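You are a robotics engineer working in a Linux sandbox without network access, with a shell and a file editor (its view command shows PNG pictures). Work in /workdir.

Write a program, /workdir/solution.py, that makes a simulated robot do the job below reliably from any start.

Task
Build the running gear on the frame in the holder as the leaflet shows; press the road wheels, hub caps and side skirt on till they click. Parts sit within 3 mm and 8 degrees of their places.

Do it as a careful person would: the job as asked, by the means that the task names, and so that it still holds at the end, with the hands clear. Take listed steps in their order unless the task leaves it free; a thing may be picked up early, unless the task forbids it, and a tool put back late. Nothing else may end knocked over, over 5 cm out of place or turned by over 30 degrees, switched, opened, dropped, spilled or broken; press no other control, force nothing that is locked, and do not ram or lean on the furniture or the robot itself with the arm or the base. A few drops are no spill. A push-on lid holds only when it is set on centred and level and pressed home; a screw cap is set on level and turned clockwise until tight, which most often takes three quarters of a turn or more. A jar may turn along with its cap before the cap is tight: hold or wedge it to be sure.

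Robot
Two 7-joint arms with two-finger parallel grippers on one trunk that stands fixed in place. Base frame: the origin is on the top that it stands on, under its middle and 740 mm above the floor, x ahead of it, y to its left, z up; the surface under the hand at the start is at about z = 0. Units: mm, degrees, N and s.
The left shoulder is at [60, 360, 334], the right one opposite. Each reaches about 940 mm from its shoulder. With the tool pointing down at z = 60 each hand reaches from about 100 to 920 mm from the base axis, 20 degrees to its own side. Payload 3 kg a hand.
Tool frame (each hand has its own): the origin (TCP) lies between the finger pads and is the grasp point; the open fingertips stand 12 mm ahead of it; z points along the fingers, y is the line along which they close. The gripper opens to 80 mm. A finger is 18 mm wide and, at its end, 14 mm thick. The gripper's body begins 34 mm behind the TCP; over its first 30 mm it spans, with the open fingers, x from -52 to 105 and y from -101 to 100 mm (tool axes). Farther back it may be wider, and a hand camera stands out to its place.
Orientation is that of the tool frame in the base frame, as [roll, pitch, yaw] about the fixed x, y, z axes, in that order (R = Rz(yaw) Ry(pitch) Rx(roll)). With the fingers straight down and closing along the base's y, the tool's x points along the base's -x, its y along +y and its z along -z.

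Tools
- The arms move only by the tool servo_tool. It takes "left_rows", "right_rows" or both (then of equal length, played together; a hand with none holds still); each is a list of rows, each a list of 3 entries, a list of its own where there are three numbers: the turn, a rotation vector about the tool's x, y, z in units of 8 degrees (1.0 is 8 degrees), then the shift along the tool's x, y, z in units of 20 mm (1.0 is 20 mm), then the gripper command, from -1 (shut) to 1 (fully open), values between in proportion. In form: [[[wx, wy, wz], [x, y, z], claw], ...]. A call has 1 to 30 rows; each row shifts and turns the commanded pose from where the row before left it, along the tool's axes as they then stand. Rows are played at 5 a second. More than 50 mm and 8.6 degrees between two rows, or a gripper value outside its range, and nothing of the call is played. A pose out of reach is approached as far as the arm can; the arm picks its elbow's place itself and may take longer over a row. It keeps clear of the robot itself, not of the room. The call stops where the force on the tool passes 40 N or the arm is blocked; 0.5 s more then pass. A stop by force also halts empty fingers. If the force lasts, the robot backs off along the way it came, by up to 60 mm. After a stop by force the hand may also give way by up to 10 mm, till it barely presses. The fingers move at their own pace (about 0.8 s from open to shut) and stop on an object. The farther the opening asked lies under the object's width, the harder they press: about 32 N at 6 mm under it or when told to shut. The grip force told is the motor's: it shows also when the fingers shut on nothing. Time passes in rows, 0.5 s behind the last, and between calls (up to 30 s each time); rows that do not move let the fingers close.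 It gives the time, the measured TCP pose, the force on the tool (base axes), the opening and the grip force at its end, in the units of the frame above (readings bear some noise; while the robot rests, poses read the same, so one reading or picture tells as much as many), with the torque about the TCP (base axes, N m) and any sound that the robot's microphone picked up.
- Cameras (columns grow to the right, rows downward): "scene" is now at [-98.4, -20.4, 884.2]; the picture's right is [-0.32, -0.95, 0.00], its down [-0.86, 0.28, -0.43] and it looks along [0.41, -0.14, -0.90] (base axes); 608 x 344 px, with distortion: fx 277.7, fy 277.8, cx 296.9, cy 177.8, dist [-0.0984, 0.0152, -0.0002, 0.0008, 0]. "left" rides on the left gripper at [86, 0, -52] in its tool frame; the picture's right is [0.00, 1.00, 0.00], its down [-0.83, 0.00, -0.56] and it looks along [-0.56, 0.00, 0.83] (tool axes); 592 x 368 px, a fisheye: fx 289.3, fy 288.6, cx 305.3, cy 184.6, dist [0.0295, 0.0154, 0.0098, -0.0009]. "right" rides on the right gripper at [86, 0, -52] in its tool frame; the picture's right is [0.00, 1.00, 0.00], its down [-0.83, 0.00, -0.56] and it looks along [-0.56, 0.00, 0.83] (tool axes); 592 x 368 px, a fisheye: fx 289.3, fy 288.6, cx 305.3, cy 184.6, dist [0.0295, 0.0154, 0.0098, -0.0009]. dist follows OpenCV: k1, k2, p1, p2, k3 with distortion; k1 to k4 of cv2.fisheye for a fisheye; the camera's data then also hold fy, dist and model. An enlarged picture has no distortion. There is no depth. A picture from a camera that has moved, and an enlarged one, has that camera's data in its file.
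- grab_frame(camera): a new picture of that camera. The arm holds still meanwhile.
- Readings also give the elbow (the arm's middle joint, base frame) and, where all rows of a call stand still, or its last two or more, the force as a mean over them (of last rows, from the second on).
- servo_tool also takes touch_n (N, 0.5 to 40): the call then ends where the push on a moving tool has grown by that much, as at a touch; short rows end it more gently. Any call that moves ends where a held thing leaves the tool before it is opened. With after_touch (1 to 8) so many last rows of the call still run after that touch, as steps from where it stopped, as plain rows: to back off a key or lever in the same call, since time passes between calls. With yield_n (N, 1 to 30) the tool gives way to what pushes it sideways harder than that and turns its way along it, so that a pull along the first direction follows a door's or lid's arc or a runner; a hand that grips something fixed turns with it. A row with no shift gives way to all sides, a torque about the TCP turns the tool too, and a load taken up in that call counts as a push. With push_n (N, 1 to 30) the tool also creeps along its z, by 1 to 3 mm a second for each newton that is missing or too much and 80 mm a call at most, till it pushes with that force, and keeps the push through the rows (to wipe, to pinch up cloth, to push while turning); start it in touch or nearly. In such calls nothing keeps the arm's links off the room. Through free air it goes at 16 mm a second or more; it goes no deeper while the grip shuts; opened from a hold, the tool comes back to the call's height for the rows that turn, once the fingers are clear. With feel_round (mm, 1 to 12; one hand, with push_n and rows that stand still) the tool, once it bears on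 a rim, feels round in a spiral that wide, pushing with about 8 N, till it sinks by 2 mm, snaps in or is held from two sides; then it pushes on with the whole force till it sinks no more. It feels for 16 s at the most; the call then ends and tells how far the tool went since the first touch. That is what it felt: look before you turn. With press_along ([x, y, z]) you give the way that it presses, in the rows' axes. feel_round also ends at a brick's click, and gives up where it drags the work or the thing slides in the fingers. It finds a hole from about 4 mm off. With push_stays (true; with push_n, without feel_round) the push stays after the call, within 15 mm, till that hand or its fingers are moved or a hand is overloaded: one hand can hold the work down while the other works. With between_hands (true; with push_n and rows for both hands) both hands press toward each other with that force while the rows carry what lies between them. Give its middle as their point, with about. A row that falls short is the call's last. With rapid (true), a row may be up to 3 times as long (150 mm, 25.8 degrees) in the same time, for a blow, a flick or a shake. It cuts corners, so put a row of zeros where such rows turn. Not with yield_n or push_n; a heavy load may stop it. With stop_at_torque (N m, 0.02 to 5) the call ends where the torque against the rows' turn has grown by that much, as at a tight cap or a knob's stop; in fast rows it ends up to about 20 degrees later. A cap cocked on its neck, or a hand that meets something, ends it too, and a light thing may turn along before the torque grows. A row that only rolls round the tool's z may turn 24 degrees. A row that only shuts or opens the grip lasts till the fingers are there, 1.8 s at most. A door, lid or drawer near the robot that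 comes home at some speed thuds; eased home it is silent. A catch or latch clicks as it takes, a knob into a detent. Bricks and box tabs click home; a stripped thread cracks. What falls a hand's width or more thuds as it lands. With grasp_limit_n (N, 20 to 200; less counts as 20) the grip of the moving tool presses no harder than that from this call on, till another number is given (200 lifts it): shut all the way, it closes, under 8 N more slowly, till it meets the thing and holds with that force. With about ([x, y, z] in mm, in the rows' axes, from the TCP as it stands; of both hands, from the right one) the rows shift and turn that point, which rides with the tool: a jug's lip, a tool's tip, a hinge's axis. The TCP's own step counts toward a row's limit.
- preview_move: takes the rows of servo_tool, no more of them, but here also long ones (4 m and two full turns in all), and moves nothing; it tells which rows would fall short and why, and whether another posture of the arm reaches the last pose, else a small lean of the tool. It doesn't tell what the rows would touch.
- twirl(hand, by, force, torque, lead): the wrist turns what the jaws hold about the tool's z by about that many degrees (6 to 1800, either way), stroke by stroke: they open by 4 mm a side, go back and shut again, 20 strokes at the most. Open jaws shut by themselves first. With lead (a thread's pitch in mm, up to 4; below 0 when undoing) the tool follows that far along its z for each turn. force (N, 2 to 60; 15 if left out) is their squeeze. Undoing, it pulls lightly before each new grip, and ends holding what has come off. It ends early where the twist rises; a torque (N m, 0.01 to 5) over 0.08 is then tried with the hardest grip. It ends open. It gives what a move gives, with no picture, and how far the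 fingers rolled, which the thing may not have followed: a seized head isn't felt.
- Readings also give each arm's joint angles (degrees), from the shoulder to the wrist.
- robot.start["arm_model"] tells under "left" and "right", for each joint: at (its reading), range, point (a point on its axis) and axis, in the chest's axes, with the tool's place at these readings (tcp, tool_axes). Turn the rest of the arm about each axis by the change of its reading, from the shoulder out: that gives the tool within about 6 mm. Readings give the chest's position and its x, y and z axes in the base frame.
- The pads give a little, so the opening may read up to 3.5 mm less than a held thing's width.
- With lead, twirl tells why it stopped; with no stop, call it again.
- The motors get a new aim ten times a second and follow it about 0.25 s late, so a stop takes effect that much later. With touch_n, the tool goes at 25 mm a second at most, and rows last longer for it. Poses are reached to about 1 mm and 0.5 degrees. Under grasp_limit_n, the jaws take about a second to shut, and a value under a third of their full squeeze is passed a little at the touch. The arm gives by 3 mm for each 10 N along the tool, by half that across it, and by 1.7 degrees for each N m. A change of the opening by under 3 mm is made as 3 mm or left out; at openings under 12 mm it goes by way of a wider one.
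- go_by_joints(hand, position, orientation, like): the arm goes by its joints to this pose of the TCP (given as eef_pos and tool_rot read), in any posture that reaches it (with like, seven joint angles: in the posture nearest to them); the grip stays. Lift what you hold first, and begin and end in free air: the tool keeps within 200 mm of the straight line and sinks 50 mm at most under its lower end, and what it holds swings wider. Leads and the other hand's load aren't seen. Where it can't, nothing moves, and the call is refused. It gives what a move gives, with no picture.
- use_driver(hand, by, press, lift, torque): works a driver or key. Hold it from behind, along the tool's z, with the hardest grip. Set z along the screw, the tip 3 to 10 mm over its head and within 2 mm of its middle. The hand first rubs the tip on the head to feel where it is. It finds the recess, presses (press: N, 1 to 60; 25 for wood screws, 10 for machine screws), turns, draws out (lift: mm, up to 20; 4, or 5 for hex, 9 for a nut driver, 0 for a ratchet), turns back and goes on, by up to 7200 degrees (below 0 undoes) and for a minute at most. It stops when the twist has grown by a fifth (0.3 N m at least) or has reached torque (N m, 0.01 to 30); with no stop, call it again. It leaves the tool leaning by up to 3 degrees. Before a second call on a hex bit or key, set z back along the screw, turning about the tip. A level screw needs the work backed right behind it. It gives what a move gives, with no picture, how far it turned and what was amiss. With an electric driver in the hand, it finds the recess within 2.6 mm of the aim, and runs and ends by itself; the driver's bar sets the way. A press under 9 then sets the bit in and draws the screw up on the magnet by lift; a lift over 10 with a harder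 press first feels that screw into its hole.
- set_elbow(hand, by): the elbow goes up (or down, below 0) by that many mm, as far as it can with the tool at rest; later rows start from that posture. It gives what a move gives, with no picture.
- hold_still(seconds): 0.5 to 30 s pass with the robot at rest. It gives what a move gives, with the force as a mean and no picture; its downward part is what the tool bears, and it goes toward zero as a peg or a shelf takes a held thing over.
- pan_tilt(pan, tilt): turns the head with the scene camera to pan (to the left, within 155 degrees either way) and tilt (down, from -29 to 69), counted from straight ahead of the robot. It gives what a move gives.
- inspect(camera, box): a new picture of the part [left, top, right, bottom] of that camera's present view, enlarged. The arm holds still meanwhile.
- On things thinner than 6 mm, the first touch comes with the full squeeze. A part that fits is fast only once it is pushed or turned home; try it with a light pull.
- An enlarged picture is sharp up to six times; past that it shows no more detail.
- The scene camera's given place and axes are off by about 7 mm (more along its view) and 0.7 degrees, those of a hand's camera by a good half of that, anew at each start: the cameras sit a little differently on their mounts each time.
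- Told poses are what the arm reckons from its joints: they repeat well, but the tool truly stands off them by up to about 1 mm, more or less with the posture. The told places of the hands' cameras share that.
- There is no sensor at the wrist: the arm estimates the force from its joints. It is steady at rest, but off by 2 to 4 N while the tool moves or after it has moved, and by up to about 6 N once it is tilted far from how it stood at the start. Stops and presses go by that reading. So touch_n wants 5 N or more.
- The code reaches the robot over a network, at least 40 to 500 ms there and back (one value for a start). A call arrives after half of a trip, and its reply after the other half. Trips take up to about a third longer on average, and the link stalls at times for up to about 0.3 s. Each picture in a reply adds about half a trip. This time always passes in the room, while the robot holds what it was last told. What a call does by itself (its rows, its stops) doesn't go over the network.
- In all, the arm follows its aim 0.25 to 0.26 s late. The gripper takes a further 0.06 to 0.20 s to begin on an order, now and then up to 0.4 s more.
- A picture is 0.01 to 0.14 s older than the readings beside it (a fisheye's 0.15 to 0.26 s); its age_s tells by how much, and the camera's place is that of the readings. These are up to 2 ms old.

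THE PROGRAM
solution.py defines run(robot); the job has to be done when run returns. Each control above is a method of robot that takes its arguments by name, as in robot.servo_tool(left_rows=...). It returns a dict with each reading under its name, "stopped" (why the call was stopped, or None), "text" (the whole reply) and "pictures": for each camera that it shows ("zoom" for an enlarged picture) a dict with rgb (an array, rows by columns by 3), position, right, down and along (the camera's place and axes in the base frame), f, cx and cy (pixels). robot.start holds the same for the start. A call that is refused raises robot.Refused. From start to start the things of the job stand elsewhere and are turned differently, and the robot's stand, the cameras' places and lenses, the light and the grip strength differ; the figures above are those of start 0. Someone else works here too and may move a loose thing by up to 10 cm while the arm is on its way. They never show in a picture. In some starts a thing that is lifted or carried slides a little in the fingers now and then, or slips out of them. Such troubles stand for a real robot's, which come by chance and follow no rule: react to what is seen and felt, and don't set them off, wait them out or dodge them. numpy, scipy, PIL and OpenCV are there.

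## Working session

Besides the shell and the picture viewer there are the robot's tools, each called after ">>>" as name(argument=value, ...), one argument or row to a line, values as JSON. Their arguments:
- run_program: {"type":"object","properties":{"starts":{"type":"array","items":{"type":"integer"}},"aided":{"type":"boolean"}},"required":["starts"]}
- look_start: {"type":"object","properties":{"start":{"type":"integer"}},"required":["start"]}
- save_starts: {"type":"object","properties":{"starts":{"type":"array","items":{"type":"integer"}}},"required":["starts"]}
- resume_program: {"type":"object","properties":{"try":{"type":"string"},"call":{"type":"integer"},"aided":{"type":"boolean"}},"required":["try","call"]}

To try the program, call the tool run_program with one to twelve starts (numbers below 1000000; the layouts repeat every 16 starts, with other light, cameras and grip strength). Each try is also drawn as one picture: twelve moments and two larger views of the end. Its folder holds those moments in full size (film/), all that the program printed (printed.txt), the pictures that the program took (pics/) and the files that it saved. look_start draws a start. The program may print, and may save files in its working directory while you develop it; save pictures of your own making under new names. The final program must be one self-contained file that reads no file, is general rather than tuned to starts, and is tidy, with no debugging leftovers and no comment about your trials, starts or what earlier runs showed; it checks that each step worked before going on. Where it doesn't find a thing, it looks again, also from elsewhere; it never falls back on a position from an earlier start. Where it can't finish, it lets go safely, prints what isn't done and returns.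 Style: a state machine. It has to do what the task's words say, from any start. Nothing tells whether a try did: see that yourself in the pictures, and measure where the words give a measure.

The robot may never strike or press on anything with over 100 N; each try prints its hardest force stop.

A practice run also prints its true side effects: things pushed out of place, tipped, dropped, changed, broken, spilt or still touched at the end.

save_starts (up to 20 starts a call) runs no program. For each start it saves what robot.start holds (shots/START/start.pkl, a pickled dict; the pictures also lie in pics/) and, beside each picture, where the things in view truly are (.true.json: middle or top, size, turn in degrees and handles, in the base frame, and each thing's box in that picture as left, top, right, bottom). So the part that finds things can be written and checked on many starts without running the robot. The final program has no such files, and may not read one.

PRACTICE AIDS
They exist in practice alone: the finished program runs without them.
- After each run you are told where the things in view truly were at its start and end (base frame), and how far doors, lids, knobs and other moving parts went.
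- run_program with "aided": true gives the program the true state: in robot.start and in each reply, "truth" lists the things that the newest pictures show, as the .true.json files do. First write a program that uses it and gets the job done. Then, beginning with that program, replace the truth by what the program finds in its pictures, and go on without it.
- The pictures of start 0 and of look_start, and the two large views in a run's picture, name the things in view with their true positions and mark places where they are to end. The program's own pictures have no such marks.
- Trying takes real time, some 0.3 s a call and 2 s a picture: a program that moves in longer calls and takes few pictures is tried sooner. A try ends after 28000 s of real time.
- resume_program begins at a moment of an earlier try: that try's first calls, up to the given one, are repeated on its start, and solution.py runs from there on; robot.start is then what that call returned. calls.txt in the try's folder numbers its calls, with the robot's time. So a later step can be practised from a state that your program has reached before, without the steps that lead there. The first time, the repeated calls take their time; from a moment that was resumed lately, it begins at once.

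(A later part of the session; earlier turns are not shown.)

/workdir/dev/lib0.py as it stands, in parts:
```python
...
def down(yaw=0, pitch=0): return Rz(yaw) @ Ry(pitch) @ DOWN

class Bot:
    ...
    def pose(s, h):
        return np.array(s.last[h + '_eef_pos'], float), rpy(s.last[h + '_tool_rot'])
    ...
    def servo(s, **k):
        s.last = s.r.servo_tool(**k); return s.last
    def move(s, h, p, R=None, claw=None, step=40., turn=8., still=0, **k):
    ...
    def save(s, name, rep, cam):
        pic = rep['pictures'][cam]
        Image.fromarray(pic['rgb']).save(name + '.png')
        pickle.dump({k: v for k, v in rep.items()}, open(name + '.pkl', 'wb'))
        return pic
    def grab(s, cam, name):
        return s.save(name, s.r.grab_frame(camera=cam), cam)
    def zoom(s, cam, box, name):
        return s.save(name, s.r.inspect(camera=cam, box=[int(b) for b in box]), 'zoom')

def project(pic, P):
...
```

>>> run_program(
  starts=[4],
  aided=true,
)

```text
start 4: the program crashed; ended at 10 s after 13 calls; force stops 0; side effects: none; picture: runs/003_start4/film.png
truly, at the start (base frame, mm): smooth idler middle [317.0, 344.0, 14.0], turned -70.0 degrees; toothed sprocket middle [482.0, -399.0, 14.0], turned -96.0 degrees; moulded track middle [199.0, -12.0, 10.0], turned 113.0 degrees; big road wheel middle [230.0, 235.0, 14.0], turned -70.0 degrees; big road wheel middle [305.0, 263.0, 14.0], turned -70.0 degrees; big road wheel middle [380.0, 291.0, 14.0], turned -70.0 degrees; big road wheel middle [370.0, -316.0, 14.0], turned -96.0 degrees; big road wheel middle [450.0, -324.0, 14.0], turned -96.0 degrees; big road wheel middle [529.0, -332.0, 14.0], turned -96.0 degrees; hub cap middle [242.0, 316.0, 11.0], turned -70.0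 degrees; hub cap middle [402.0, -391.0, 11.0], turned -96.0 degrees; side skirt middle [497.0, 62.0, 6.0], turned -95.0 degrees; leaflet middle [648.0, -10.0, 133.0], turned -90.0 degrees; track side frame middle [380.0, -10.0, 25.0], turned -90.0 degrees; blue kitting tray middle [292.0, 297.0, 7.0], turned -70.0 degrees; blue kitting tray middle [446.0, -360.0, 7.0], turned -96.0 degrees
truly, at the end (base frame, mm): smooth idler middle [317.0, 344.0, 14.0], turned -70.0 degrees; toothed sprocket middle [482.0, -399.0, 14.0], turned -96.0 degrees; moulded track middle [199.0, -12.0, 10.0], turned 113.0 degrees; big road wheel middle [230.0, 235.0, 14.0], turned -70.0 degrees; big road wheel middle [305.0, 263.0, 14.0], turned -70.0 degrees; big road wheel middle [380.0, 291.0, 14.0], turned -70.0 degrees; big road wheel middle [370.0, -316.0, 14.0], turned -96.0 degrees; big road wheel middle [450.0, -324.0, 14.0], turned -96.0 degrees; big road wheel middle [529.0, -332.0, 14.0], turned -96.0 degrees; hub cap middle [242.0, 316.0, 11.0], turned -70.0 degrees; side skirt middle [497.0, 62.0, 6.0], turned -95.0 degrees; track side frame middle [380.0, -10.0, 25.0], turned -90.0 degrees; leaflet middle [648.0, -10.0, 133.0], turned -90.0 degrees; blue kitting tray middle [292.0, 297.0, 7.0], turned -70.0 degrees; blue kitting tray middle [446.0, -360.0, 7.0], turned -96.0 degrees
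ight': array([-0.0044,  1.    ,  0.0041]), 'down': array([ 0.514 , -0.0013,  0.8578]), 'along': array([ 0.8578,  0.0059, -0.514 ]), 'f': 1084.3, 'cx': 520.6, 'cy': -15.0, 'age_s': 0.207, 'rgb': (592, 592, 3)}
{'position': array([329.1,  -9.6, 261.3]), 'right': array([-0.0044,  1.    ,  0.0041]), 'down': array([ 0.514 , -0.0013,  0.8578]), 'along': array([ 0.8578,  0.0059, -0.514 ]), 'f': 848.8, 'cx': 820.5, 'cy': 38.1, 'age_s': 0.197, 'rgb': (592, 592, 3)}
{'position': array([329.1,  -9.6, 261.3]), 'right': array([-0.0044,  1.    ,  0.0041]), 'down': array([ 0.514 , -0.0013,  0.8578]), 'along': array([ 0.8578,  0.0059, -0.514 ]), 'f': 915.1, 'cx': -214.9, 'cy': 452.4, 'age_s': 0.22, 'rgb': (592, 592, 3)}
{'position': array([329.1,  -9.6, 261.3]), 'right': array([-0.0044,  1.    ,  0.0041]), 'down': array([ 0.514 , -0.0013,  0.8578]), 'along': array([ 0.8578,  0.0059, -0.514 ]), 'f': 1123.0, 'cx': 90.1, 'cy': 475.1, 'age_s': 0.194, 'rgb': (592, 592, 3)}
{'position': array([329.1,  -9.6, 261.3]), 'right': array([-0.0044,  1.    ,  0.0041]), 'down': array([ 0.514 , -0.0013,  0.8578]), 'along': array([ 0.8578,  0.0059, -0.5139]), 'f': 1121.0, 'cx': 508.2, 'cy': 475.1, 'age_s': 0.22, 'rgb': (592, 592, 3)}
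{'position': array([329.1,  -9.6, 261.3]), 'right': array([-0.0044,  1.    ,  0.0041]), 'down': array([ 0.514 , -0.0013,  0.8578]), 'along': array([ 0.8578,  0.0059, -0.514 ]), 'f': 910.1, 'cx': 810.5, 'cy': 452.1, 'age_s': 0.21, 'rgb': (592, 592, 3)}
move right [440 -10 130] -> [441.3 -10.8 129.4] rot err [ 0.3 -0.2  0. ] F [0.5, 0.1, -2.7] gap 80.0 stopped None t 9.0
Traceback (most recent call last):
  File "solution.py", line 84, in run
    b.zoom('right', [u - 110, max(0, v - 70), u + 110, max(0, v - 70) + 140], f'frame_{c}')
    ~~~~~~^^^^^^^^^^^^^^^^^^^^^^^^^^^^^^^^^^^^^^^^^^^^^^^^^^^^^^^^^^^^^^^^^^^^^^^^^^^^^^^^^
  File "solution.py", line 48, in zoom
    return s.save(name, s.r.inspect(camera=cam, box=[int(b) for b in box]), 'zoom')
                        ~~~~~~~~~~~^^^^^^^^^^^^^^^^^^^^^^^^^^^^^^^^^^^^^^^
Refused: 595 is not a number from 0 to 592
```

```bash
cd /workdir/runs/003_start4; ls . pics film; head -c 3000 printed.txt; cat calls.txt; python3 -c "
from PIL import Image
W=Image.new('RGB',(592*3,592))
import itertools
for r in range(2):
  W=Image.new('RGB',(592*2,592*2))
  for c in range(4):
    W.paste(Image.open(f'leaf_{r}{c}.png').rotate(180),((c%2)*592,(c//2)*592))
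  W.save(f'/workdir/pics/leaf{r}.png')
"
```

```text
.:
calls.txt
film
film.png
frame.pkl
frame.png
leaf.pkl
leaf.png
leaf_00.pkl
leaf_00.png
leaf_01.pkl
leaf_01.png
leaf_02.pkl
leaf_02.png
leaf_03.pkl
leaf_03.png
leaf_10.pkl
leaf_10.png
leaf_11.pkl
leaf_11.png
leaf_12.pkl
leaf_12.png
leaf_13.pkl
leaf_13.png
pics
printed.txt
solution.py

film:
00_0s.png
01_0s.png
02_0s.png
03_6s.png
04_6s.png
05_6s.png
06_6s.png
07_6s.png
08_6s.png
09_10s.png
10_10s.png
11_10s.png

pics:
000_left.json
000_left.png
000_right.json
000_right.png
000_scene.json
000_scene.png
002_right.json
002_right.png
003_zoom.json
003_zoom.png
004_zoom.json
004_zoom.png
005_zoom.json
005_zoom.png
006_zoom.json
006_zoom.png
007_zoom.json
007_zoom.png
008_zoom.json
008_zoom.png
010_zoom.json
010_zoom.png
011_zoom.json
011_zoom.png
013_right.json
013_right.png
dict_keys(['stopped', 'text', 'time', 'left_eef_pos', 'left_tool_rot', 'left_force', 'left_moment', 'left_finger_gap', 'left_grasp_force', 'left_joint angles', 'left_elbow', 'right_eef_pos', 'right_tool_rot', 'right_force', 'right_moment', 'right_finger_gap', 'right_grasp_force', 'right_joint angles', 'right_elbow', 'chest position', 'chest axes', 'head pan, tilt', 'truth', 'pictures', 'arm_model'])
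move right [430 -10 250] -> [428.8  -9.6 249.9] rot err [-0.24  0.1  -0.09] F [0.5, -0.1, -2.2] gap 80.0 stopped None t 1.8
time: 1.8
left_eef_pos: [511.7, 459.3, 332.5]
left_tool_rot: [180.0, 0.0, 180.0]
left_force: [0.0, 0.0, -0.1]
left_moment: [-0.02, -0.04, 0.01]
left_finger_gap: 80.0
left_grasp_force: 0.0
left_joint angles: [-12.3, -14.5, -0.1, 134.5, 0.0, 60.0, -12.4]
left_elbow: [61.0, 360.0, 661.0]
right_eef_pos: [428.8, -9.6, 249.9]
right_tool_rot: [179.8, 24.9, -179.9]
right_force: [0.5, -0.1, -2.2]
right_moment: [0.13, -0.06, -0.13]
right_finger_gap: 80.0
right_grasp_force: 0.0
right_joint angles: [29.3, -5.7, 15.9, 143.3, -34.7, 28.4, 74.0]
right_elbow: [90.1, -317.0, 655.9]
right joints allow a turn about the tool's z of: [40.0, -280.0]
chest position: [-0.0, 0.0, 334.0]
chest axes: [[1.0, 0.0, 0.0], [0.0, 1.0, 0.0], [0.0, 0.0, 1.0]]
head pan, tilt: [7.1, 66.2]
dict_keys(['stopped', 'text', 'time', 'left_eef_pos', 'left_tool_rot', 'left_force', 'left_moment', 'left_finger_gap', 'left_grasp_force', 'left_joint angles', 'left_elbow', 'right_eef_pos', 'right_tool_rot', 'right_force', 'right_moment', 'right_finger_gap', 'right_grasp_force', 'right_joint angles', 'right_elbow', "right joints allow a turn about the tool's z of", 'chest position', 'chest axes', 'head pan, tilt', 'truth', 'pictures']) dict_keys([])
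{'position': array([329.1,  -9.6, 261.2]), 'right': array([-0.0046,  1.    ,  0.004 ]), 'down': array([ 0.5139, -0.0012,  0.8578]), 'along': array([ 0.8578,  0.006 , -0.5139]), 'f': 854.3, 'cx': -225.4, 'cy': 37.2, 'age_s': 0.213, 'rgb': (592, 592, 3)}
{'position': array([329.1,  -9.6, 261.3]), 'right': array([-0.0044,  1.    ,  0.0041]), 'down': array([ 0.514 , -0.0013,  0.8578]), 'along': array([ 0.8578,  0.0059, -0.514 ]), 'f': 1084.3, 'cx': 73.4, 'cy': -14.7, 'age_s': 0.22, 'rgb': (592, 592, 3)}
{'position': array([329.1,  -9.6, 261.3]), 'right': array([-0.0044,  1.    ,  0.0041]), 'down': array([ 0.514 , -0.0013,  0.8578]), 'along': array([ 0.8578,  0.0059, -0.514 ]), 'f': 1084.3, 'cx': 520.6, 'cy': -15.0, 'age_s': 0.207, 'rgb': (592, 592, 3)}
{'position': array([329.1,  -9.6, 261.3]), 'right': array([-0.0044,  1.    ,  0.0041]), 'down': array([ 0.514 , -0.0013,  0.8578]), 'along': array([ 0.8578,  0.0059, -0.514 ]), 'f': 848.8, 'cx': 820.5, 'cy': 38.1, 'age_s': 0.197, 'rgb': (592, 592, 3)}
{'position': array([329.1,  -9.6, 261.3]), 'right': array([-0.0044,  1.    ,  0.0041]), 'down': array([ 0.514 , -0.0013,  0.8578]), 'along': array([ 0.8578,  0.0059, -0.514 ]), 'f': 915.1, 'cx': -214.9, 'cy': 452.4, 'age_s': 0.22, 'rgb': (592, 1 1.8 s servo_tool
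2 2.0 s grab_frame
3 2.5 s inspect
4 3.1 s inspect
5 3.7 s inspect
6 4.3 s inspect
7 4.9 s inspect
8 5.5 s inspect
9 6.4 s inspect
10 7.0 s inspect
11 9.0 s servo_tool
12 9.4 s grab_frame
```

View /workdir/pics/leaf0.png

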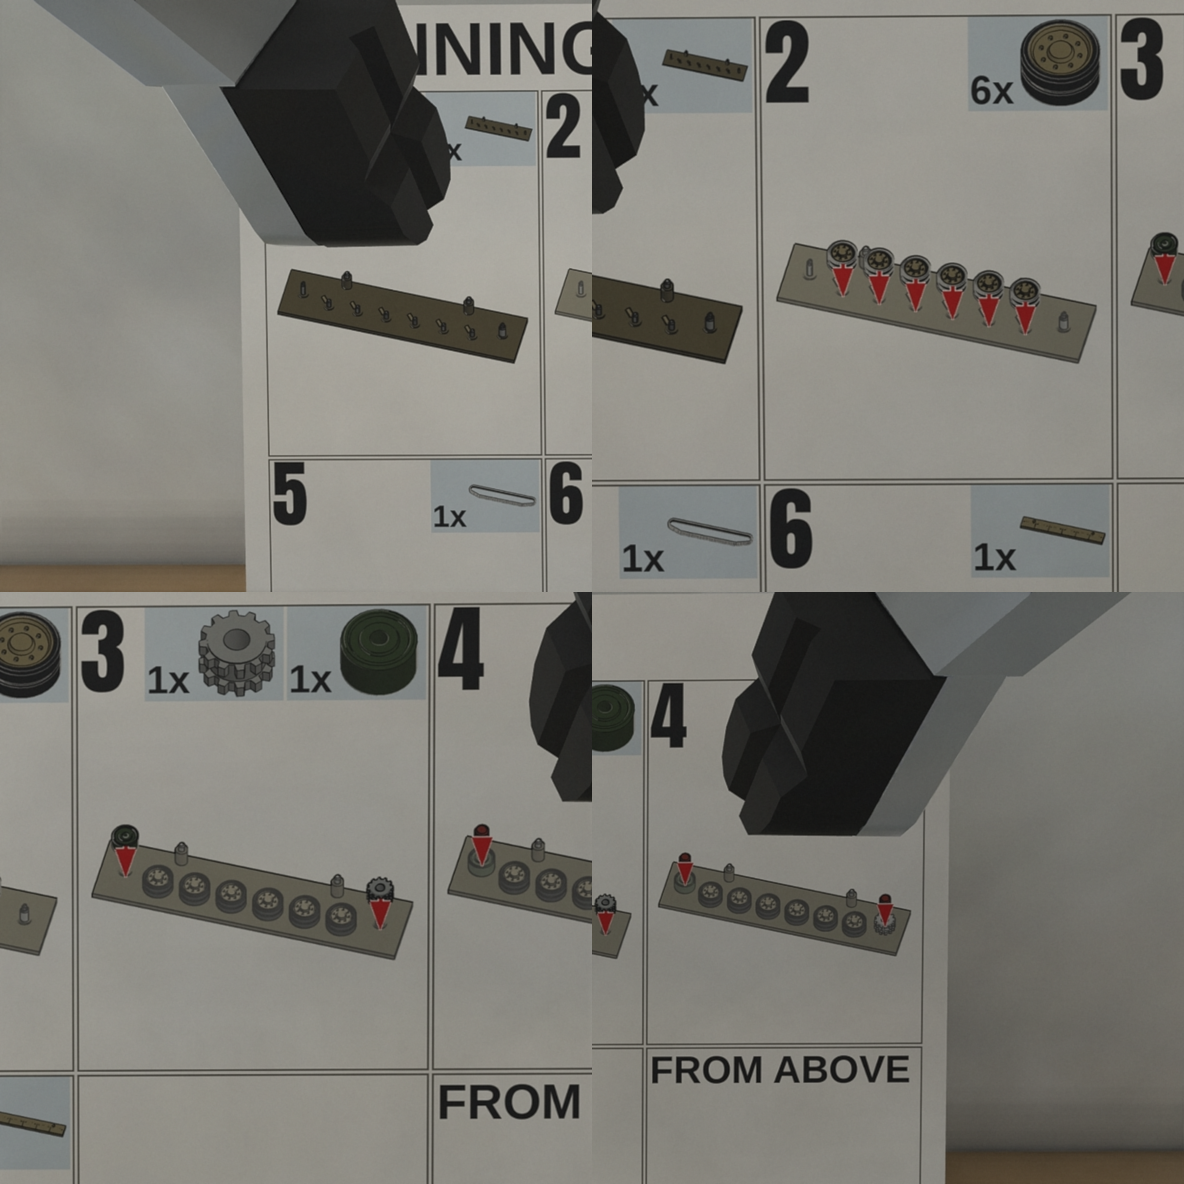

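View /workdir/pics/leaf1.png

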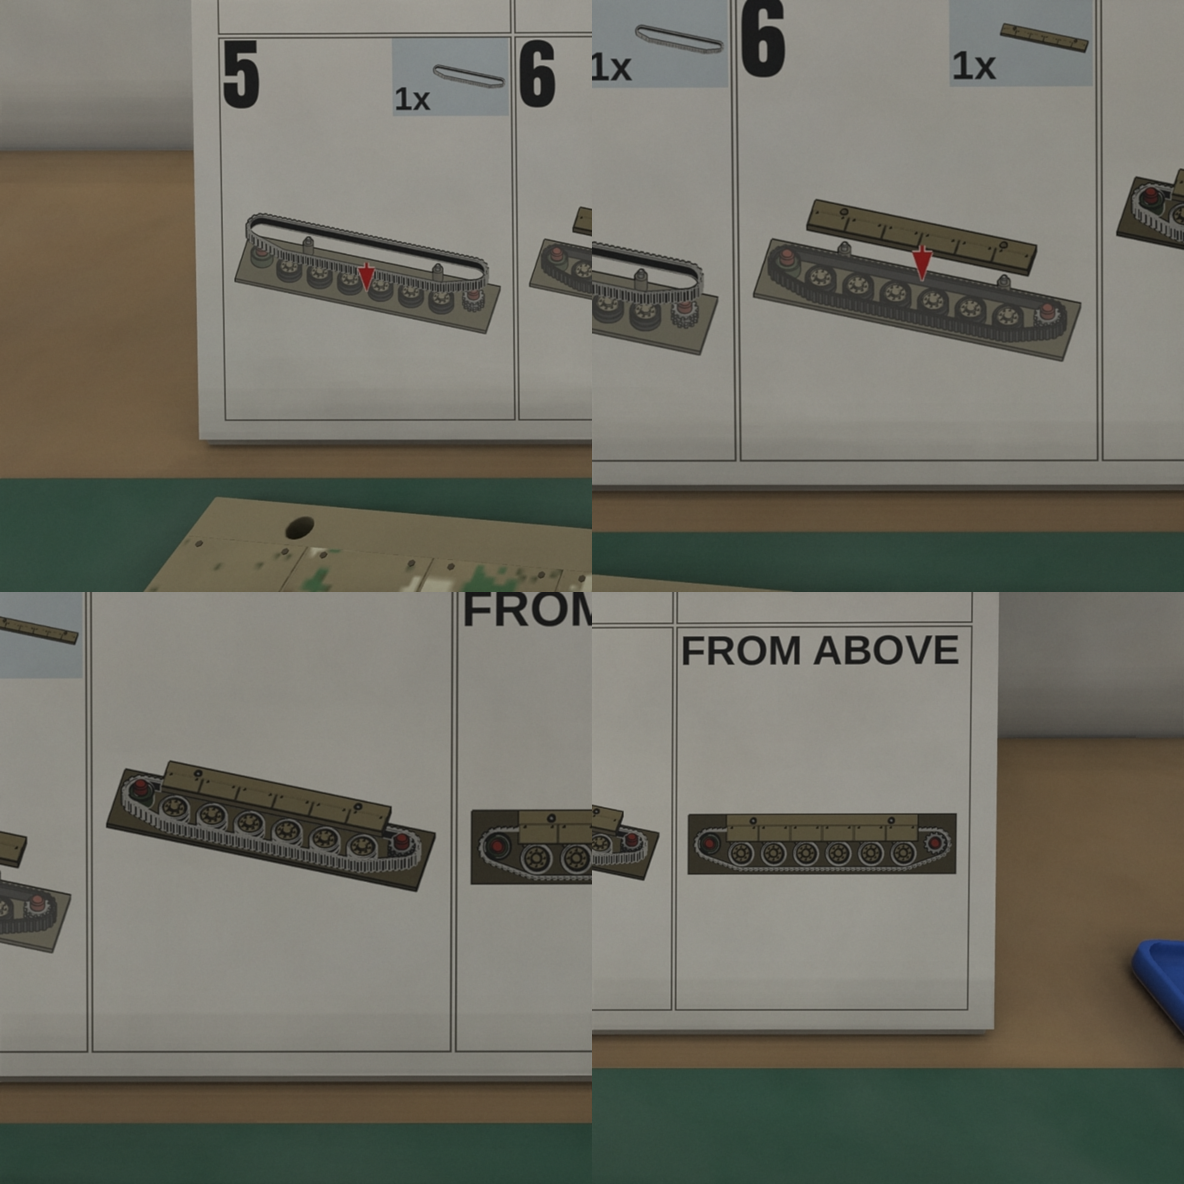

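```bash
cd /workdir && cat >> dev/lib0.py <<'EOF'

def zoom_at(b, cam, pic, P, hw, hh, name):
    u, v = project(pic, P)[0]
    H, W = pic['rgb'].shape[:2]
    u = np.clip(u, hw, W - hw); v = np.clip(v, hh, H - hh)
    return b.zoom(cam, [u - hw, v - hh, u + hw, v + hh], name)
EOF
cat > dev/e1.py <<'EOF'
def run(robot):
    b = Bot(robot)
    b.move('right', [400, -10, 250], down(0, 0))
    for k, y in enumerate([90, -10, -110]):
        b.move('right', [400, y, 110], down(0, 10))
        pic = b.grab('right', f'frame{k}')
        zoom_at(b, 'right', pic, [380, y, 20], 130, 90, f'framez{k}')
    b.move('right', [330, -110, 70], down(0, -15))
    pic = b.grab('right', f'frame3')
    zoom_at(b, 'right', pic, [380, -130, 20], 80, 60, f'framez3')
    zoom_at(b, 'right', pic, [380, -70, 20], 80, 60, f'framez4')
    b.move('right', [400, -10, 200], down(0, 0))
    b.move('right', [480, 62, 130], down(0, 10))
    pic = b.grab('right', 'skirt')
    zoom_at(b, 'right', pic, [497, 62, 6], 200, 80, 'skirtz')
    b.move('right', [260, -10, 180], down(0, 10))
    pic = b.grab('right', 'track')
    zoom_at(b, 'right', pic, [199, -12, 6], 220, 130, 'trackz')
    b.move('right', [260, -100, 100], down(0, 0))
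    pic = b.grab('right', 'track2')
    zoom_at(b, 'right', pic, [250, -130, 6], 100, 80, 'trackz2')
    b.move('right', [450, -350, 100], down(0, 0))
    pic = b.grab('right', 'tray')
    for nm, P in [('wheel', [450, -324, 14]), ('sprocket', [482, -399, 14]), ('cap', [402, -391, 11])]:
        zoom_at(b, 'right', pic, P, 50, 50, nm)
    b.move('left', [300, 330, 100], down(0, 0))
    pic = b.grab('left', 'trayl')
    zoom_at(b, 'left', pic, [317, 344, 14], 50, 50, 'idler')
    print(robot.grab_frame(camera='scene')['truth'])
EOF
cat dev/lib0.py dev/e1.py > solution.py
```

```text
(no output)
```

>>> run_program(
  starts=[4],
  aided=true,
)

```text
start 4: the program ran to its end; ended at 33 s after 33 calls; force stops 0; side effects: none; picture: runs/004_start4/film.png
truly, at the start (base frame, mm): smooth idler middle [317.0, 344.0, 14.0], turned -70.0 degrees; toothed sprocket middle [482.0, -399.0, 14.0], turned -96.0 degrees; moulded track middle [199.0, -12.0, 10.0], turned 113.0 degrees; big road wheel middle [230.0, 235.0, 14.0], turned -70.0 degrees; big road wheel middle [305.0, 263.0, 14.0], turned -70.0 degrees; big road wheel middle [380.0, 291.0, 14.0], turned -70.0 degrees; big road wheel middle [370.0, -316.0, 14.0], turned -96.0 degrees; big road wheel middle [450.0, -324.0, 14.0], turned -96.0 degrees; big road wheel middle [529.0, -332.0, 14.0], turned -96.0 degrees; hub cap middle [242.0, 316.0, 11.0], turned -70.0 degrees; hub cap middle [402.0, -391.0, 11.0], turned -96.0 degrees; side skirt middle [497.0, 62.0, 6.0], turned -95.0 degrees; leaflet middle [648.0, -10.0, 133.0], turned -90.0 degrees; track side frame middle [380.0, -10.0, 25.0], turned -90.0 degrees; blue kitting tray middle [292.0, 297.0, 7.0], turned -70.0 degrees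; blue kitting tray middle [446.0, -360.0, 7.0], turned -96.0 degrees
truly, at the end (base frame, mm): smooth idler middle [317.0, 344.0, 14.0], turned -70.0 degrees; toothed sprocket middle [482.0, -399.0, 14.0], turned -96.0 degrees; moulded track middle [199.0, -12.0, 10.0], turned 113.0 degrees; big road wheel middle [230.0, 235.0, 14.0], turned -70.0 degrees; big road wheel middle [305.0, 263.0, 14.0], turned -70.0 degrees; big road wheel middle [380.0, 291.0, 14.0], turned -70.0 degrees; big road wheel middle [370.0, -316.0, 14.0], turned -96.0 degrees; big road wheel middle [450.0, -324.0, 14.0], turned -96.0 degrees; big road wheel middle [529.0, -332.0, 14.0], turned -96.0 degrees; hub cap middle [242.0, 316.0, 11.0], turned -70.0 degrees; hub cap middle [402.0, -391.0, 11.0], turned -96.0 degrees; side skirt middle [497.0, 62.0, 6.0], turned -95.0 degrees; blue kitting tray middle [446.0, -360.0, 7.0], turned -96.0 degrees; blue kitting tray middle [292.0, 297.0, 7.0], turned -70.0 degrees; track side frame middle [380.0, -10.0, 25.0], turned -90.0 degrees; leaflet middle [648.0, -10.0, 133.0], turned -90.0 degrees
opped None t 21.6
move right [ 450 -350  100] -> [ 450.2 -350.5   99.6] rot err [-0.   0.2  0.1] F [-0.7, -1.0, -1.7] gap 80.0 stopped None t 25.1
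move left [300 330 100] -> [323.5 344.5 126.4] rot err [-0. -0.  0.] F [-0.1, 1.2, 0.2] gap 80.0 stopped None t 31.2
[{'name': 'smooth idler', 'centre': [317.0, 344.0, 14.0], 'size': [28.0, 28.0, 16.0], 'yaw': -70.0, 'tilt': 0, 'foot_top_z': [6.0, 22.0]}, {'name': 'toothed sprocket', 'centre': [482.0, -399.0, 14.0], 'size': [28.0, 28.0, 16.0], 'yaw': -96.0, 'tilt': 0, 'foot_top_z': [6.0, 22.0]}, {'name': 'moulded track', 'centre': [199.0, -12.0, 10.0], 'size': [317.0, 53.0, 18.0], 'yaw': 113.0, 'tilt': 1, 'foot_top_z': [0.0, 21.0]}, {'name': 'big road wheel', 'centre': [230.0, 235.0, 14.0], 'size': [32.0, 32.0, 16.0], 'yaw': -70.0, 'tilt': 0, 'foot_top_z': [6.0, 22.0]}, {'name': 'big road wheel', 'centre': [305.0, 263.0, 14.0], 'size': [32.0, 32.0, 16.0], 'yaw': -70.0, 'tilt': 0, 'foot_top_z': [6.0, 22.0]}, {'name': 'big road wheel', 'centre': [380.0, 291.0, 14.0], 'size': [32.0, 32.0, 16.0], 'yaw': -70.0, 'tilt': 0, 'foot_top_z': [6.0, 22.0]}, {'name': 'big road wheel', 'centre': [370.0, -316.0, 14.0], 'size': [32.0, 32.0, 16.0], 'yaw': -96.0, 'tilt': 0, 'foot_top_z': [6.0, 22.0]}, {'name': 'big road wheel', 'centre': [450.0, -324.0, 14.0], 'size': [32.0, 32.0, 16.0], 'yaw': -96.0, 'tilt': 0, 'foot_top_z': [6.0, 22.0]}, {'name': 'big road wheel', 'centre': [529.0, -332.0, 14.0], 'size': [32.0, 32.0, 16.0], 'yaw': -96.0, 'tilt': 0, 'foot_top_z': [6.0, 22.0]}, {'name': 'hub cap', 'centre': [242.0, 316.0, 11.0], 'size': [15.0, 15.0, 11.0], 'yaw': -70.0, 'tilt': 0, 'foot_top_z': [6.0, 17.0]}, {'name': 'hub cap', 'centre': [402.0, -391.0, 11.0], 'size': [15.0, 15.0, 11.0], 'yaw': -96.0, 'tilt': 0, 'foot_top_z': [6.0, 17.0]}, {'name': 'side skirt', 'centre': [497.0, 62.0, 6.0], 'size': [236.0, 34.0, 9.0], 'yaw': -95.0, 'tilt': 0, 'foot_top_z': [2.0, 11.0]}, {'name': 'blue kitting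 tray', 'centre': [446.0, -360.0, 7.0], 'size': [170.0, 270.0, 11.0], 'yaw': -96.0, 'tilt': 0, 'foot_top_z': [2.0, 13.0]}, {'name': 'blue kitting tray', 'centre': [292.0, 297.0, 7.0], 'size': [170.0, 270.0, 11.0], 'yaw': -70.0, 'tilt': 0, 'foot_top_z': [2.0, 13.0]}, {'name': 'track side frame', 'centre': [380.0, -10.0, 25.0], 'size': [330.0, 74.0, 34.0], 'yaw': -90.0, 'tilt': 0, 'foot_top_z': [8.0, 42.0]}, {'name': 'leaflet', 'centre': [648.0, -10.0, 133.0], 'size': [420.0, 193.0, 265.0], 'yaw': -90.0, 'tilt': 0, 'foot_top_z': [0.0, 265.0]}]
```

```bash
cd /workdir; cat > dev/mont.py <<'EOF'
import sys
from PIL import Image
# usage: mont.py out cols [r] files...
out=sys.argv[1]; cols=int(sys.argv[2]); fs=sys.argv[3:]
rot=False
if fs[0]=='r': rot=True; fs=fs[1:]
ims=[Image.open(f).convert('RGB') for f in fs]
if rot: ims=[i.rotate(180) for i in ims]
w=max(i.width for i in ims)
rows=[ims[i:i+cols] for i in range(0,len(ims),cols)]
hs=[max(i.height for i in r) for r in rows]
W=Image.new('RGB',(w*cols,sum(hs)))
y=0
for r,h in zip(rows,hs):
    for c,i in enumerate(r): W.paste(i,(c*w,y))
    y+=h
W.save('/workdir/pics/'+out+'.png')
EOF
cd runs/004_start4; grep move printed.txt; python3 ../../dev/mont.py a 3 r framez0.png framez1.png framez2.png framez3.png framez4.png frame3.png; python3 ../../dev/mont.py b 3 r skirtz.png trackz.png trackz2.png wheel.png sprocket.png cap.png idler.png tray.png
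```

```text
move right [400 -10 250] -> [399.7 -10.1 249.9] rot err [ 0.1 -0.1  0.1] F [0.8, -0.7, -1.0] gap 80.0 stopped None t 1.6
move right [400  90 110] -> [399.3  90.1 109.4] rot err [ 0.02  0.3  -0.1 ] F [0.2, -1.4, -0.9] gap 80.0 stopped None t 3.5
move right [400 -10 110] -> [400.9 -10.6 110.5] rot err [-0.08 -0.1  -0.1 ] F [0.6, -0.7, -1.0] gap 80.0 stopped None t 5.9
move right [ 400 -110  110] -> [ 399.2 -109.5  110.2] rot err [-0.28 -0.1  -0.1 ] F [0.4, 0.1, -1.4] gap 80.0 stopped None t 8.5
move right [ 330 -110   70] -> [ 330.7 -109.8   70.6] rot err [ 0.27 -0.2  -0.1 ] F [0.1, 1.0, -2.2] gap 80.0 stopped None t 11.3
move right [400 -10 200] -> [399.8 -10.6 199.7] rot err [-0.2  0.3  0. ] F [0.4, 0.4, -1.6] gap 80.0 stopped None t 14.7
move right [480  62 130] -> [481.1  61.9 128.4] rot err [ 0.37 -0.1   0.2 ] F [0.2, -0.3, -0.4] gap 80.0 stopped None t 16.2
move right [260 -10 180] -> [259.2 -10.6 180. ] rot err [-0.18 -0.3  -0.1 ] F [0.0, -0.4, -1.9] gap 80.0 stopped None t 19.2
move right [ 260 -100  100] -> [259.9 -99.8 100.8] rot err [-0.1  0.1  0.1] F [0.5, -0.5, -1.1] gap 80.0 stopped None t 21.6
move right [ 450 -350  100] -> [ 450.2 -350.5   99.6] rot err [-0.   0.2  0.1] F [-0.7, -1.0, -1.7] gap 80.0 stopped None t 25.1
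move left [300 330 100] -> [323.5 344.5 126.4] rot err [-0. -0.  0.] F [-0.1, 1.2, 0.2] gap 80.0 stopped None t 31.2
```

View /workdir/pics/a.png

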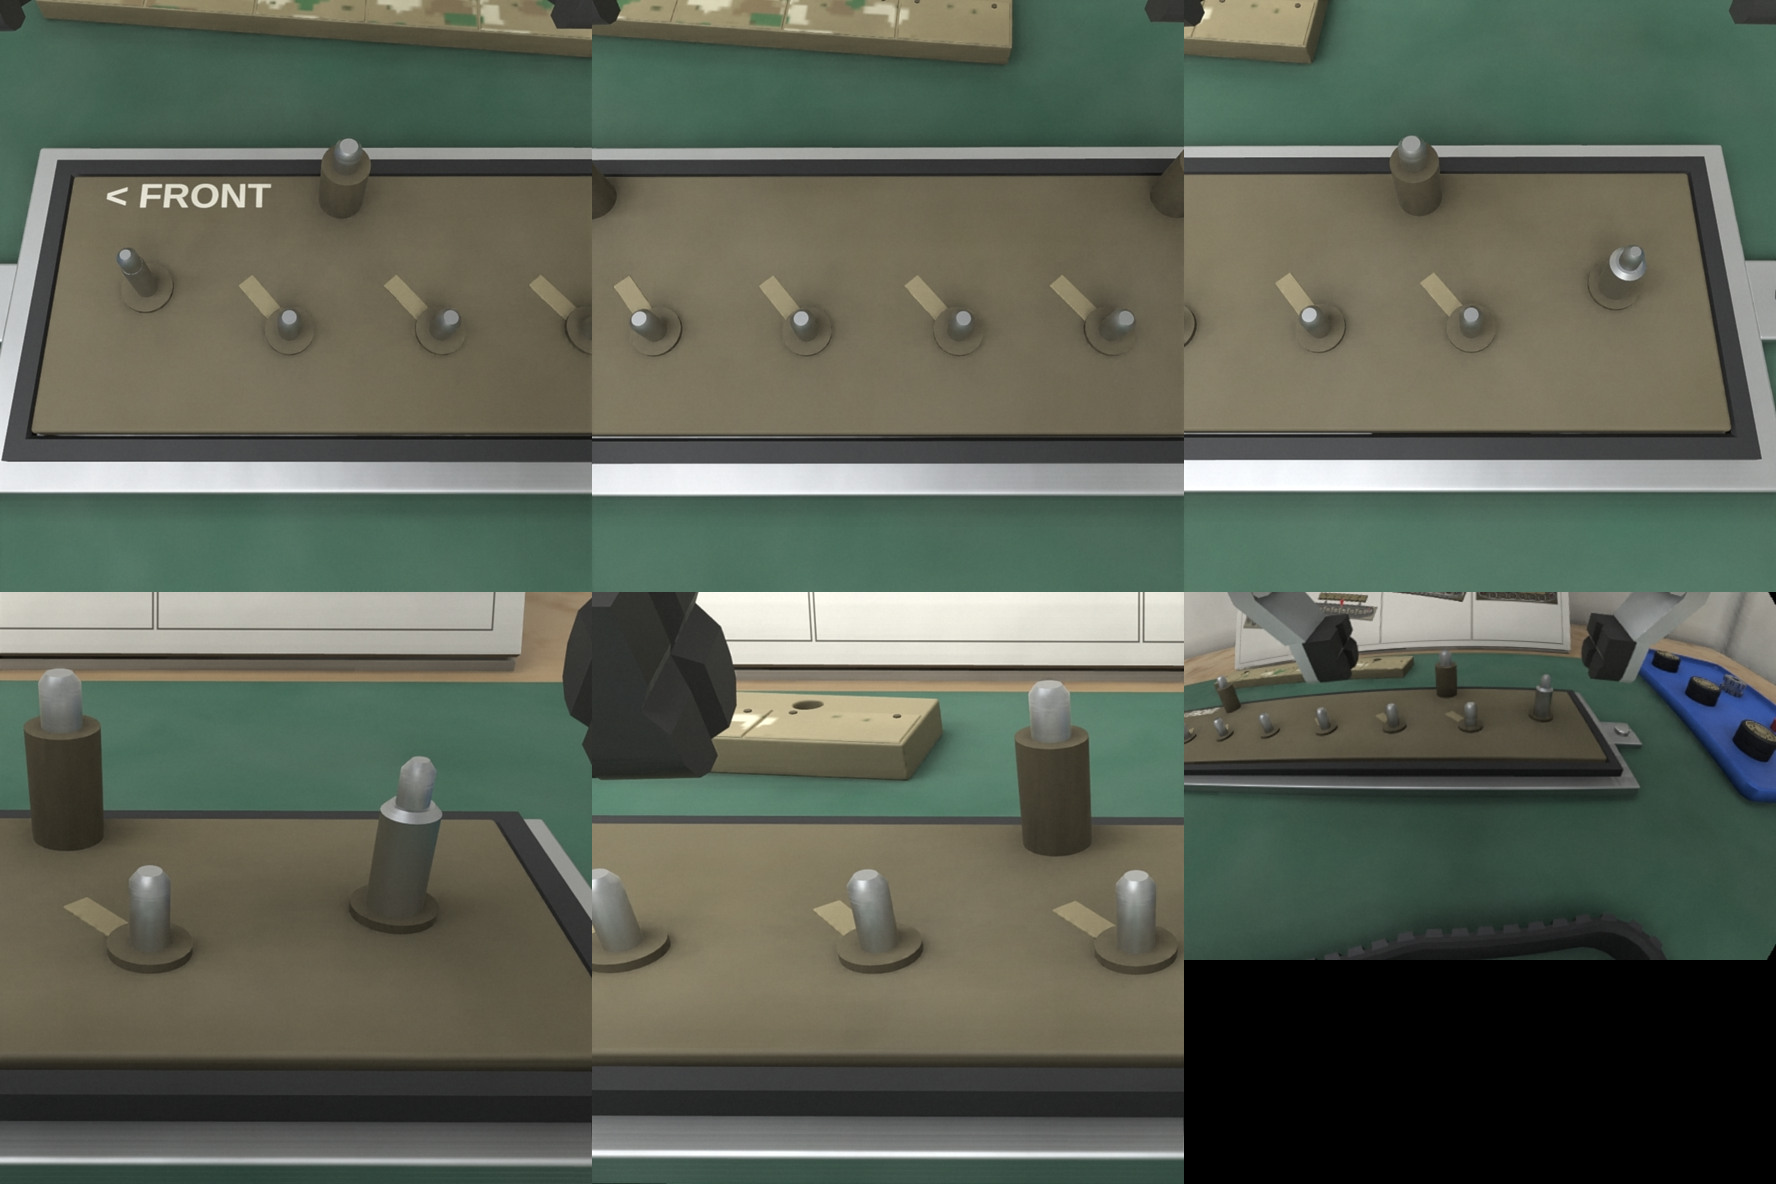

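View /workdir/pics/b.png

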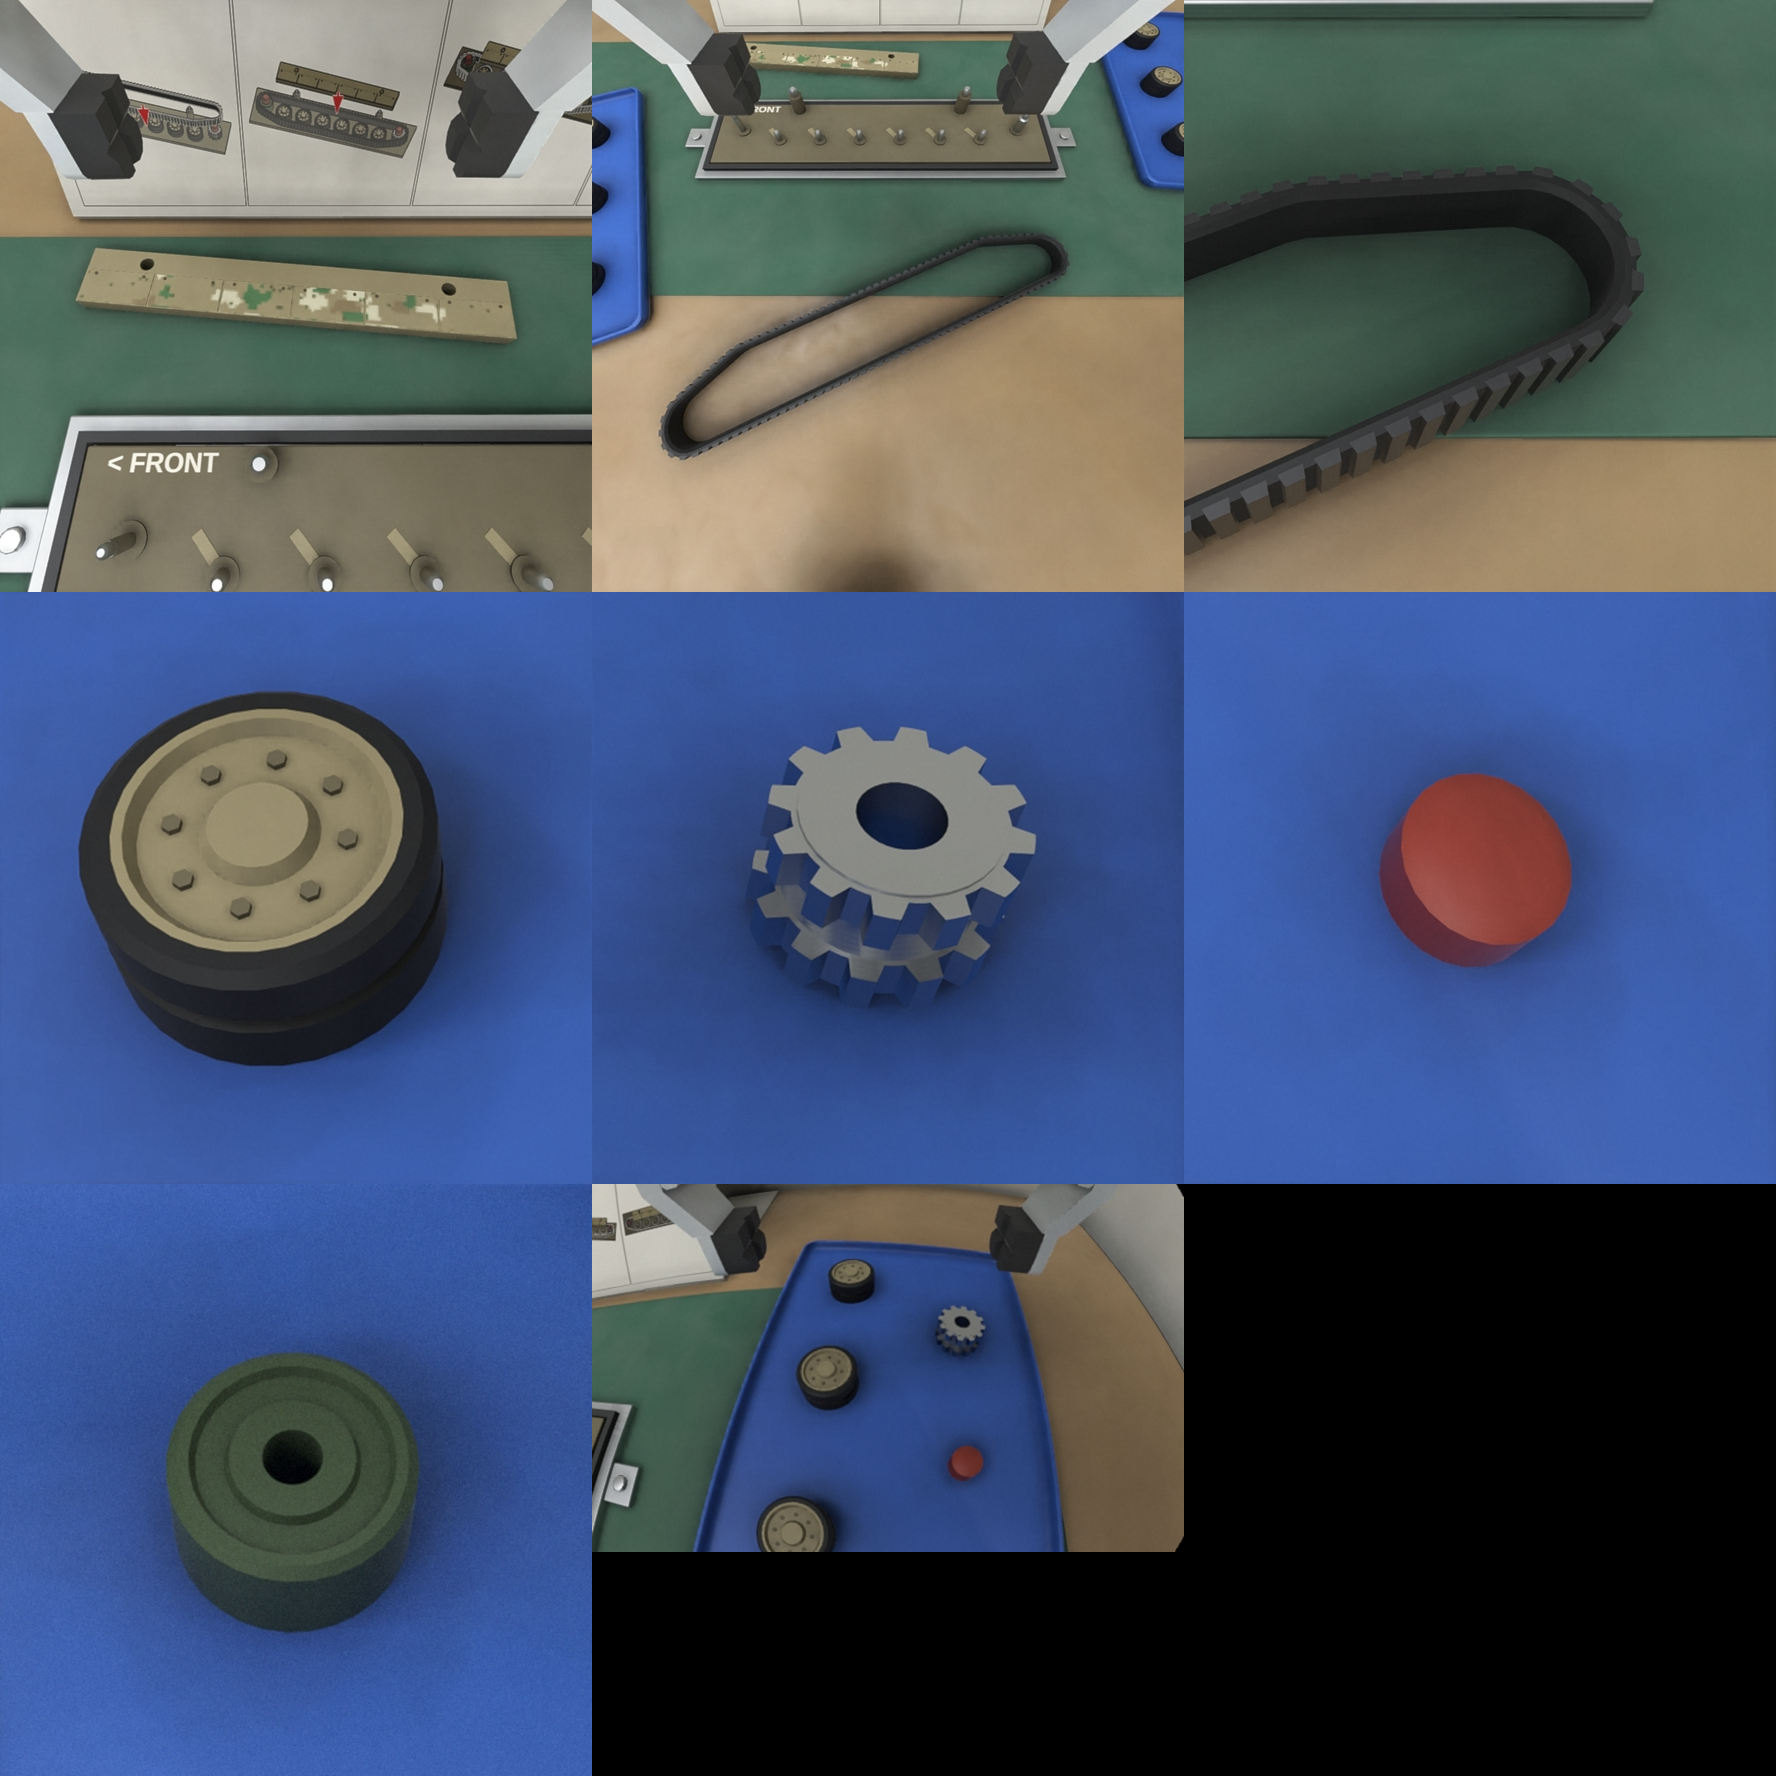

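```bash
cd /workdir && cat > dev/e2.py <<'EOF'
def run(robot):
    b = Bot(robot)
    h = 'right'
    b.move(h, [400, -10, 220], down(0, 0))
    # small steps
    for i in range(2):
        b.servo(right_rows=[[[0,0,0],[0,0,0],1]]); print('zero', b.last['right_eef_pos'], b.last['right_tool_rot'], b.last['time'])
    for d in [0.2, 0.2, 0.2, 0.5, 0.5, 1, -1, -0.5, -0.3, -0.3]:
        b.servo(right_rows=[[[0,0,0],[-d/20,0,0],1]]); print('step x', d, b.last['right_eef_pos'], b.last['right_tool_rot'], b.last['time'])
    for d in [0.2, 0.2, 0.2, 0.5, 0.5, 1, -1, -0.5, -0.3, -0.3]:
        b.servo(right_rows=[[[0,0,0],[0,d/20,0],1]]); print('step y', d, b.last['right_eef_pos'], b.last['right_tool_rot'], b.last['time'])
    for d in [5, 5, -5, -5]:
        b.servo(right_rows=[[[0,0,0],[0,0,d/20],1]]); print('step z', d, b.last['right_eef_pos'], b.last['right_tool_rot'], b.last['time'])
    k = 0
    for h, views in (('right', [(400,-10,200,0,0),(400,-10,130,0,0),(400,60,110,0,0),(400,-80,110,0,0),(400,-80,110,-45,0),(380,-60,110,-90,0),(380,60,110,-90,0),(380,-10,170,-90,0),(400,-10,120,45,0),(380,40,110,90,0),(380,-80,110,90,0),(380,-10,170,90,0)]),
                     ('left', [(400,-10,200,0,0),(400,60,110,0,0),(400,-80,110,0,0),(380,-60,110,-90,0),(380,60,110,-90,0),(380,40,110,90,0),(380,-80,110,90,0)])):
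        for x, y, z, yaw, pitch in views:
            b.move(h, [x, y, z], down(yaw, pitch))
            print(b.last[h + '_joint angles'], b.last.get(h + " joints allow a turn about the tool's z of"))
            pic = b.grab(h, f'v{k}')
            b.zoom(h, [150, 0, 450, 300], f'z{k}')
            k += 1
        if h == 'right':
            b.move(h, [380, -250, 220], down(0))
            b.move(h, [400, -400, 220], down(0))
    b.move('left', [380, 100, 200], down(0))
    b.move('left', [420, 250, 200], down(0))
    for h, sy in (('right', -1), ('left', 1)):
      for P in ([195, 261*sy, 14], [233, 334*sy, 12], [213, 180*sy, 14], [246, 361*sy, 12], [280, 330*sy, 14], [120, -10, 14], [120, -80*sy, 14], [195, -261*sy, 14], [233, -334*sy, 12], [570, 335*sy, 14]):
        for yaw in (0, 90, -90):
            p0, R0 = b.pose(h)
            mid = np.array(P, float) + [0, 0, 100]
            rows = b.rows(p0, R0, mid, down(yaw), 1, n=1) + b.rows(mid, down(yaw), P, down(yaw), 1, n=1)
            r = robot.preview_move(**{h + '_rows': rows})
            print('PREVIEW', h, P, yaw, '|', r['text'].replace('\n', ' / '))
    print({k: v for k, v in r.items()})
EOF
cat dev/lib0.py dev/e2.py > solution.py
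```

```text
(no output)
```

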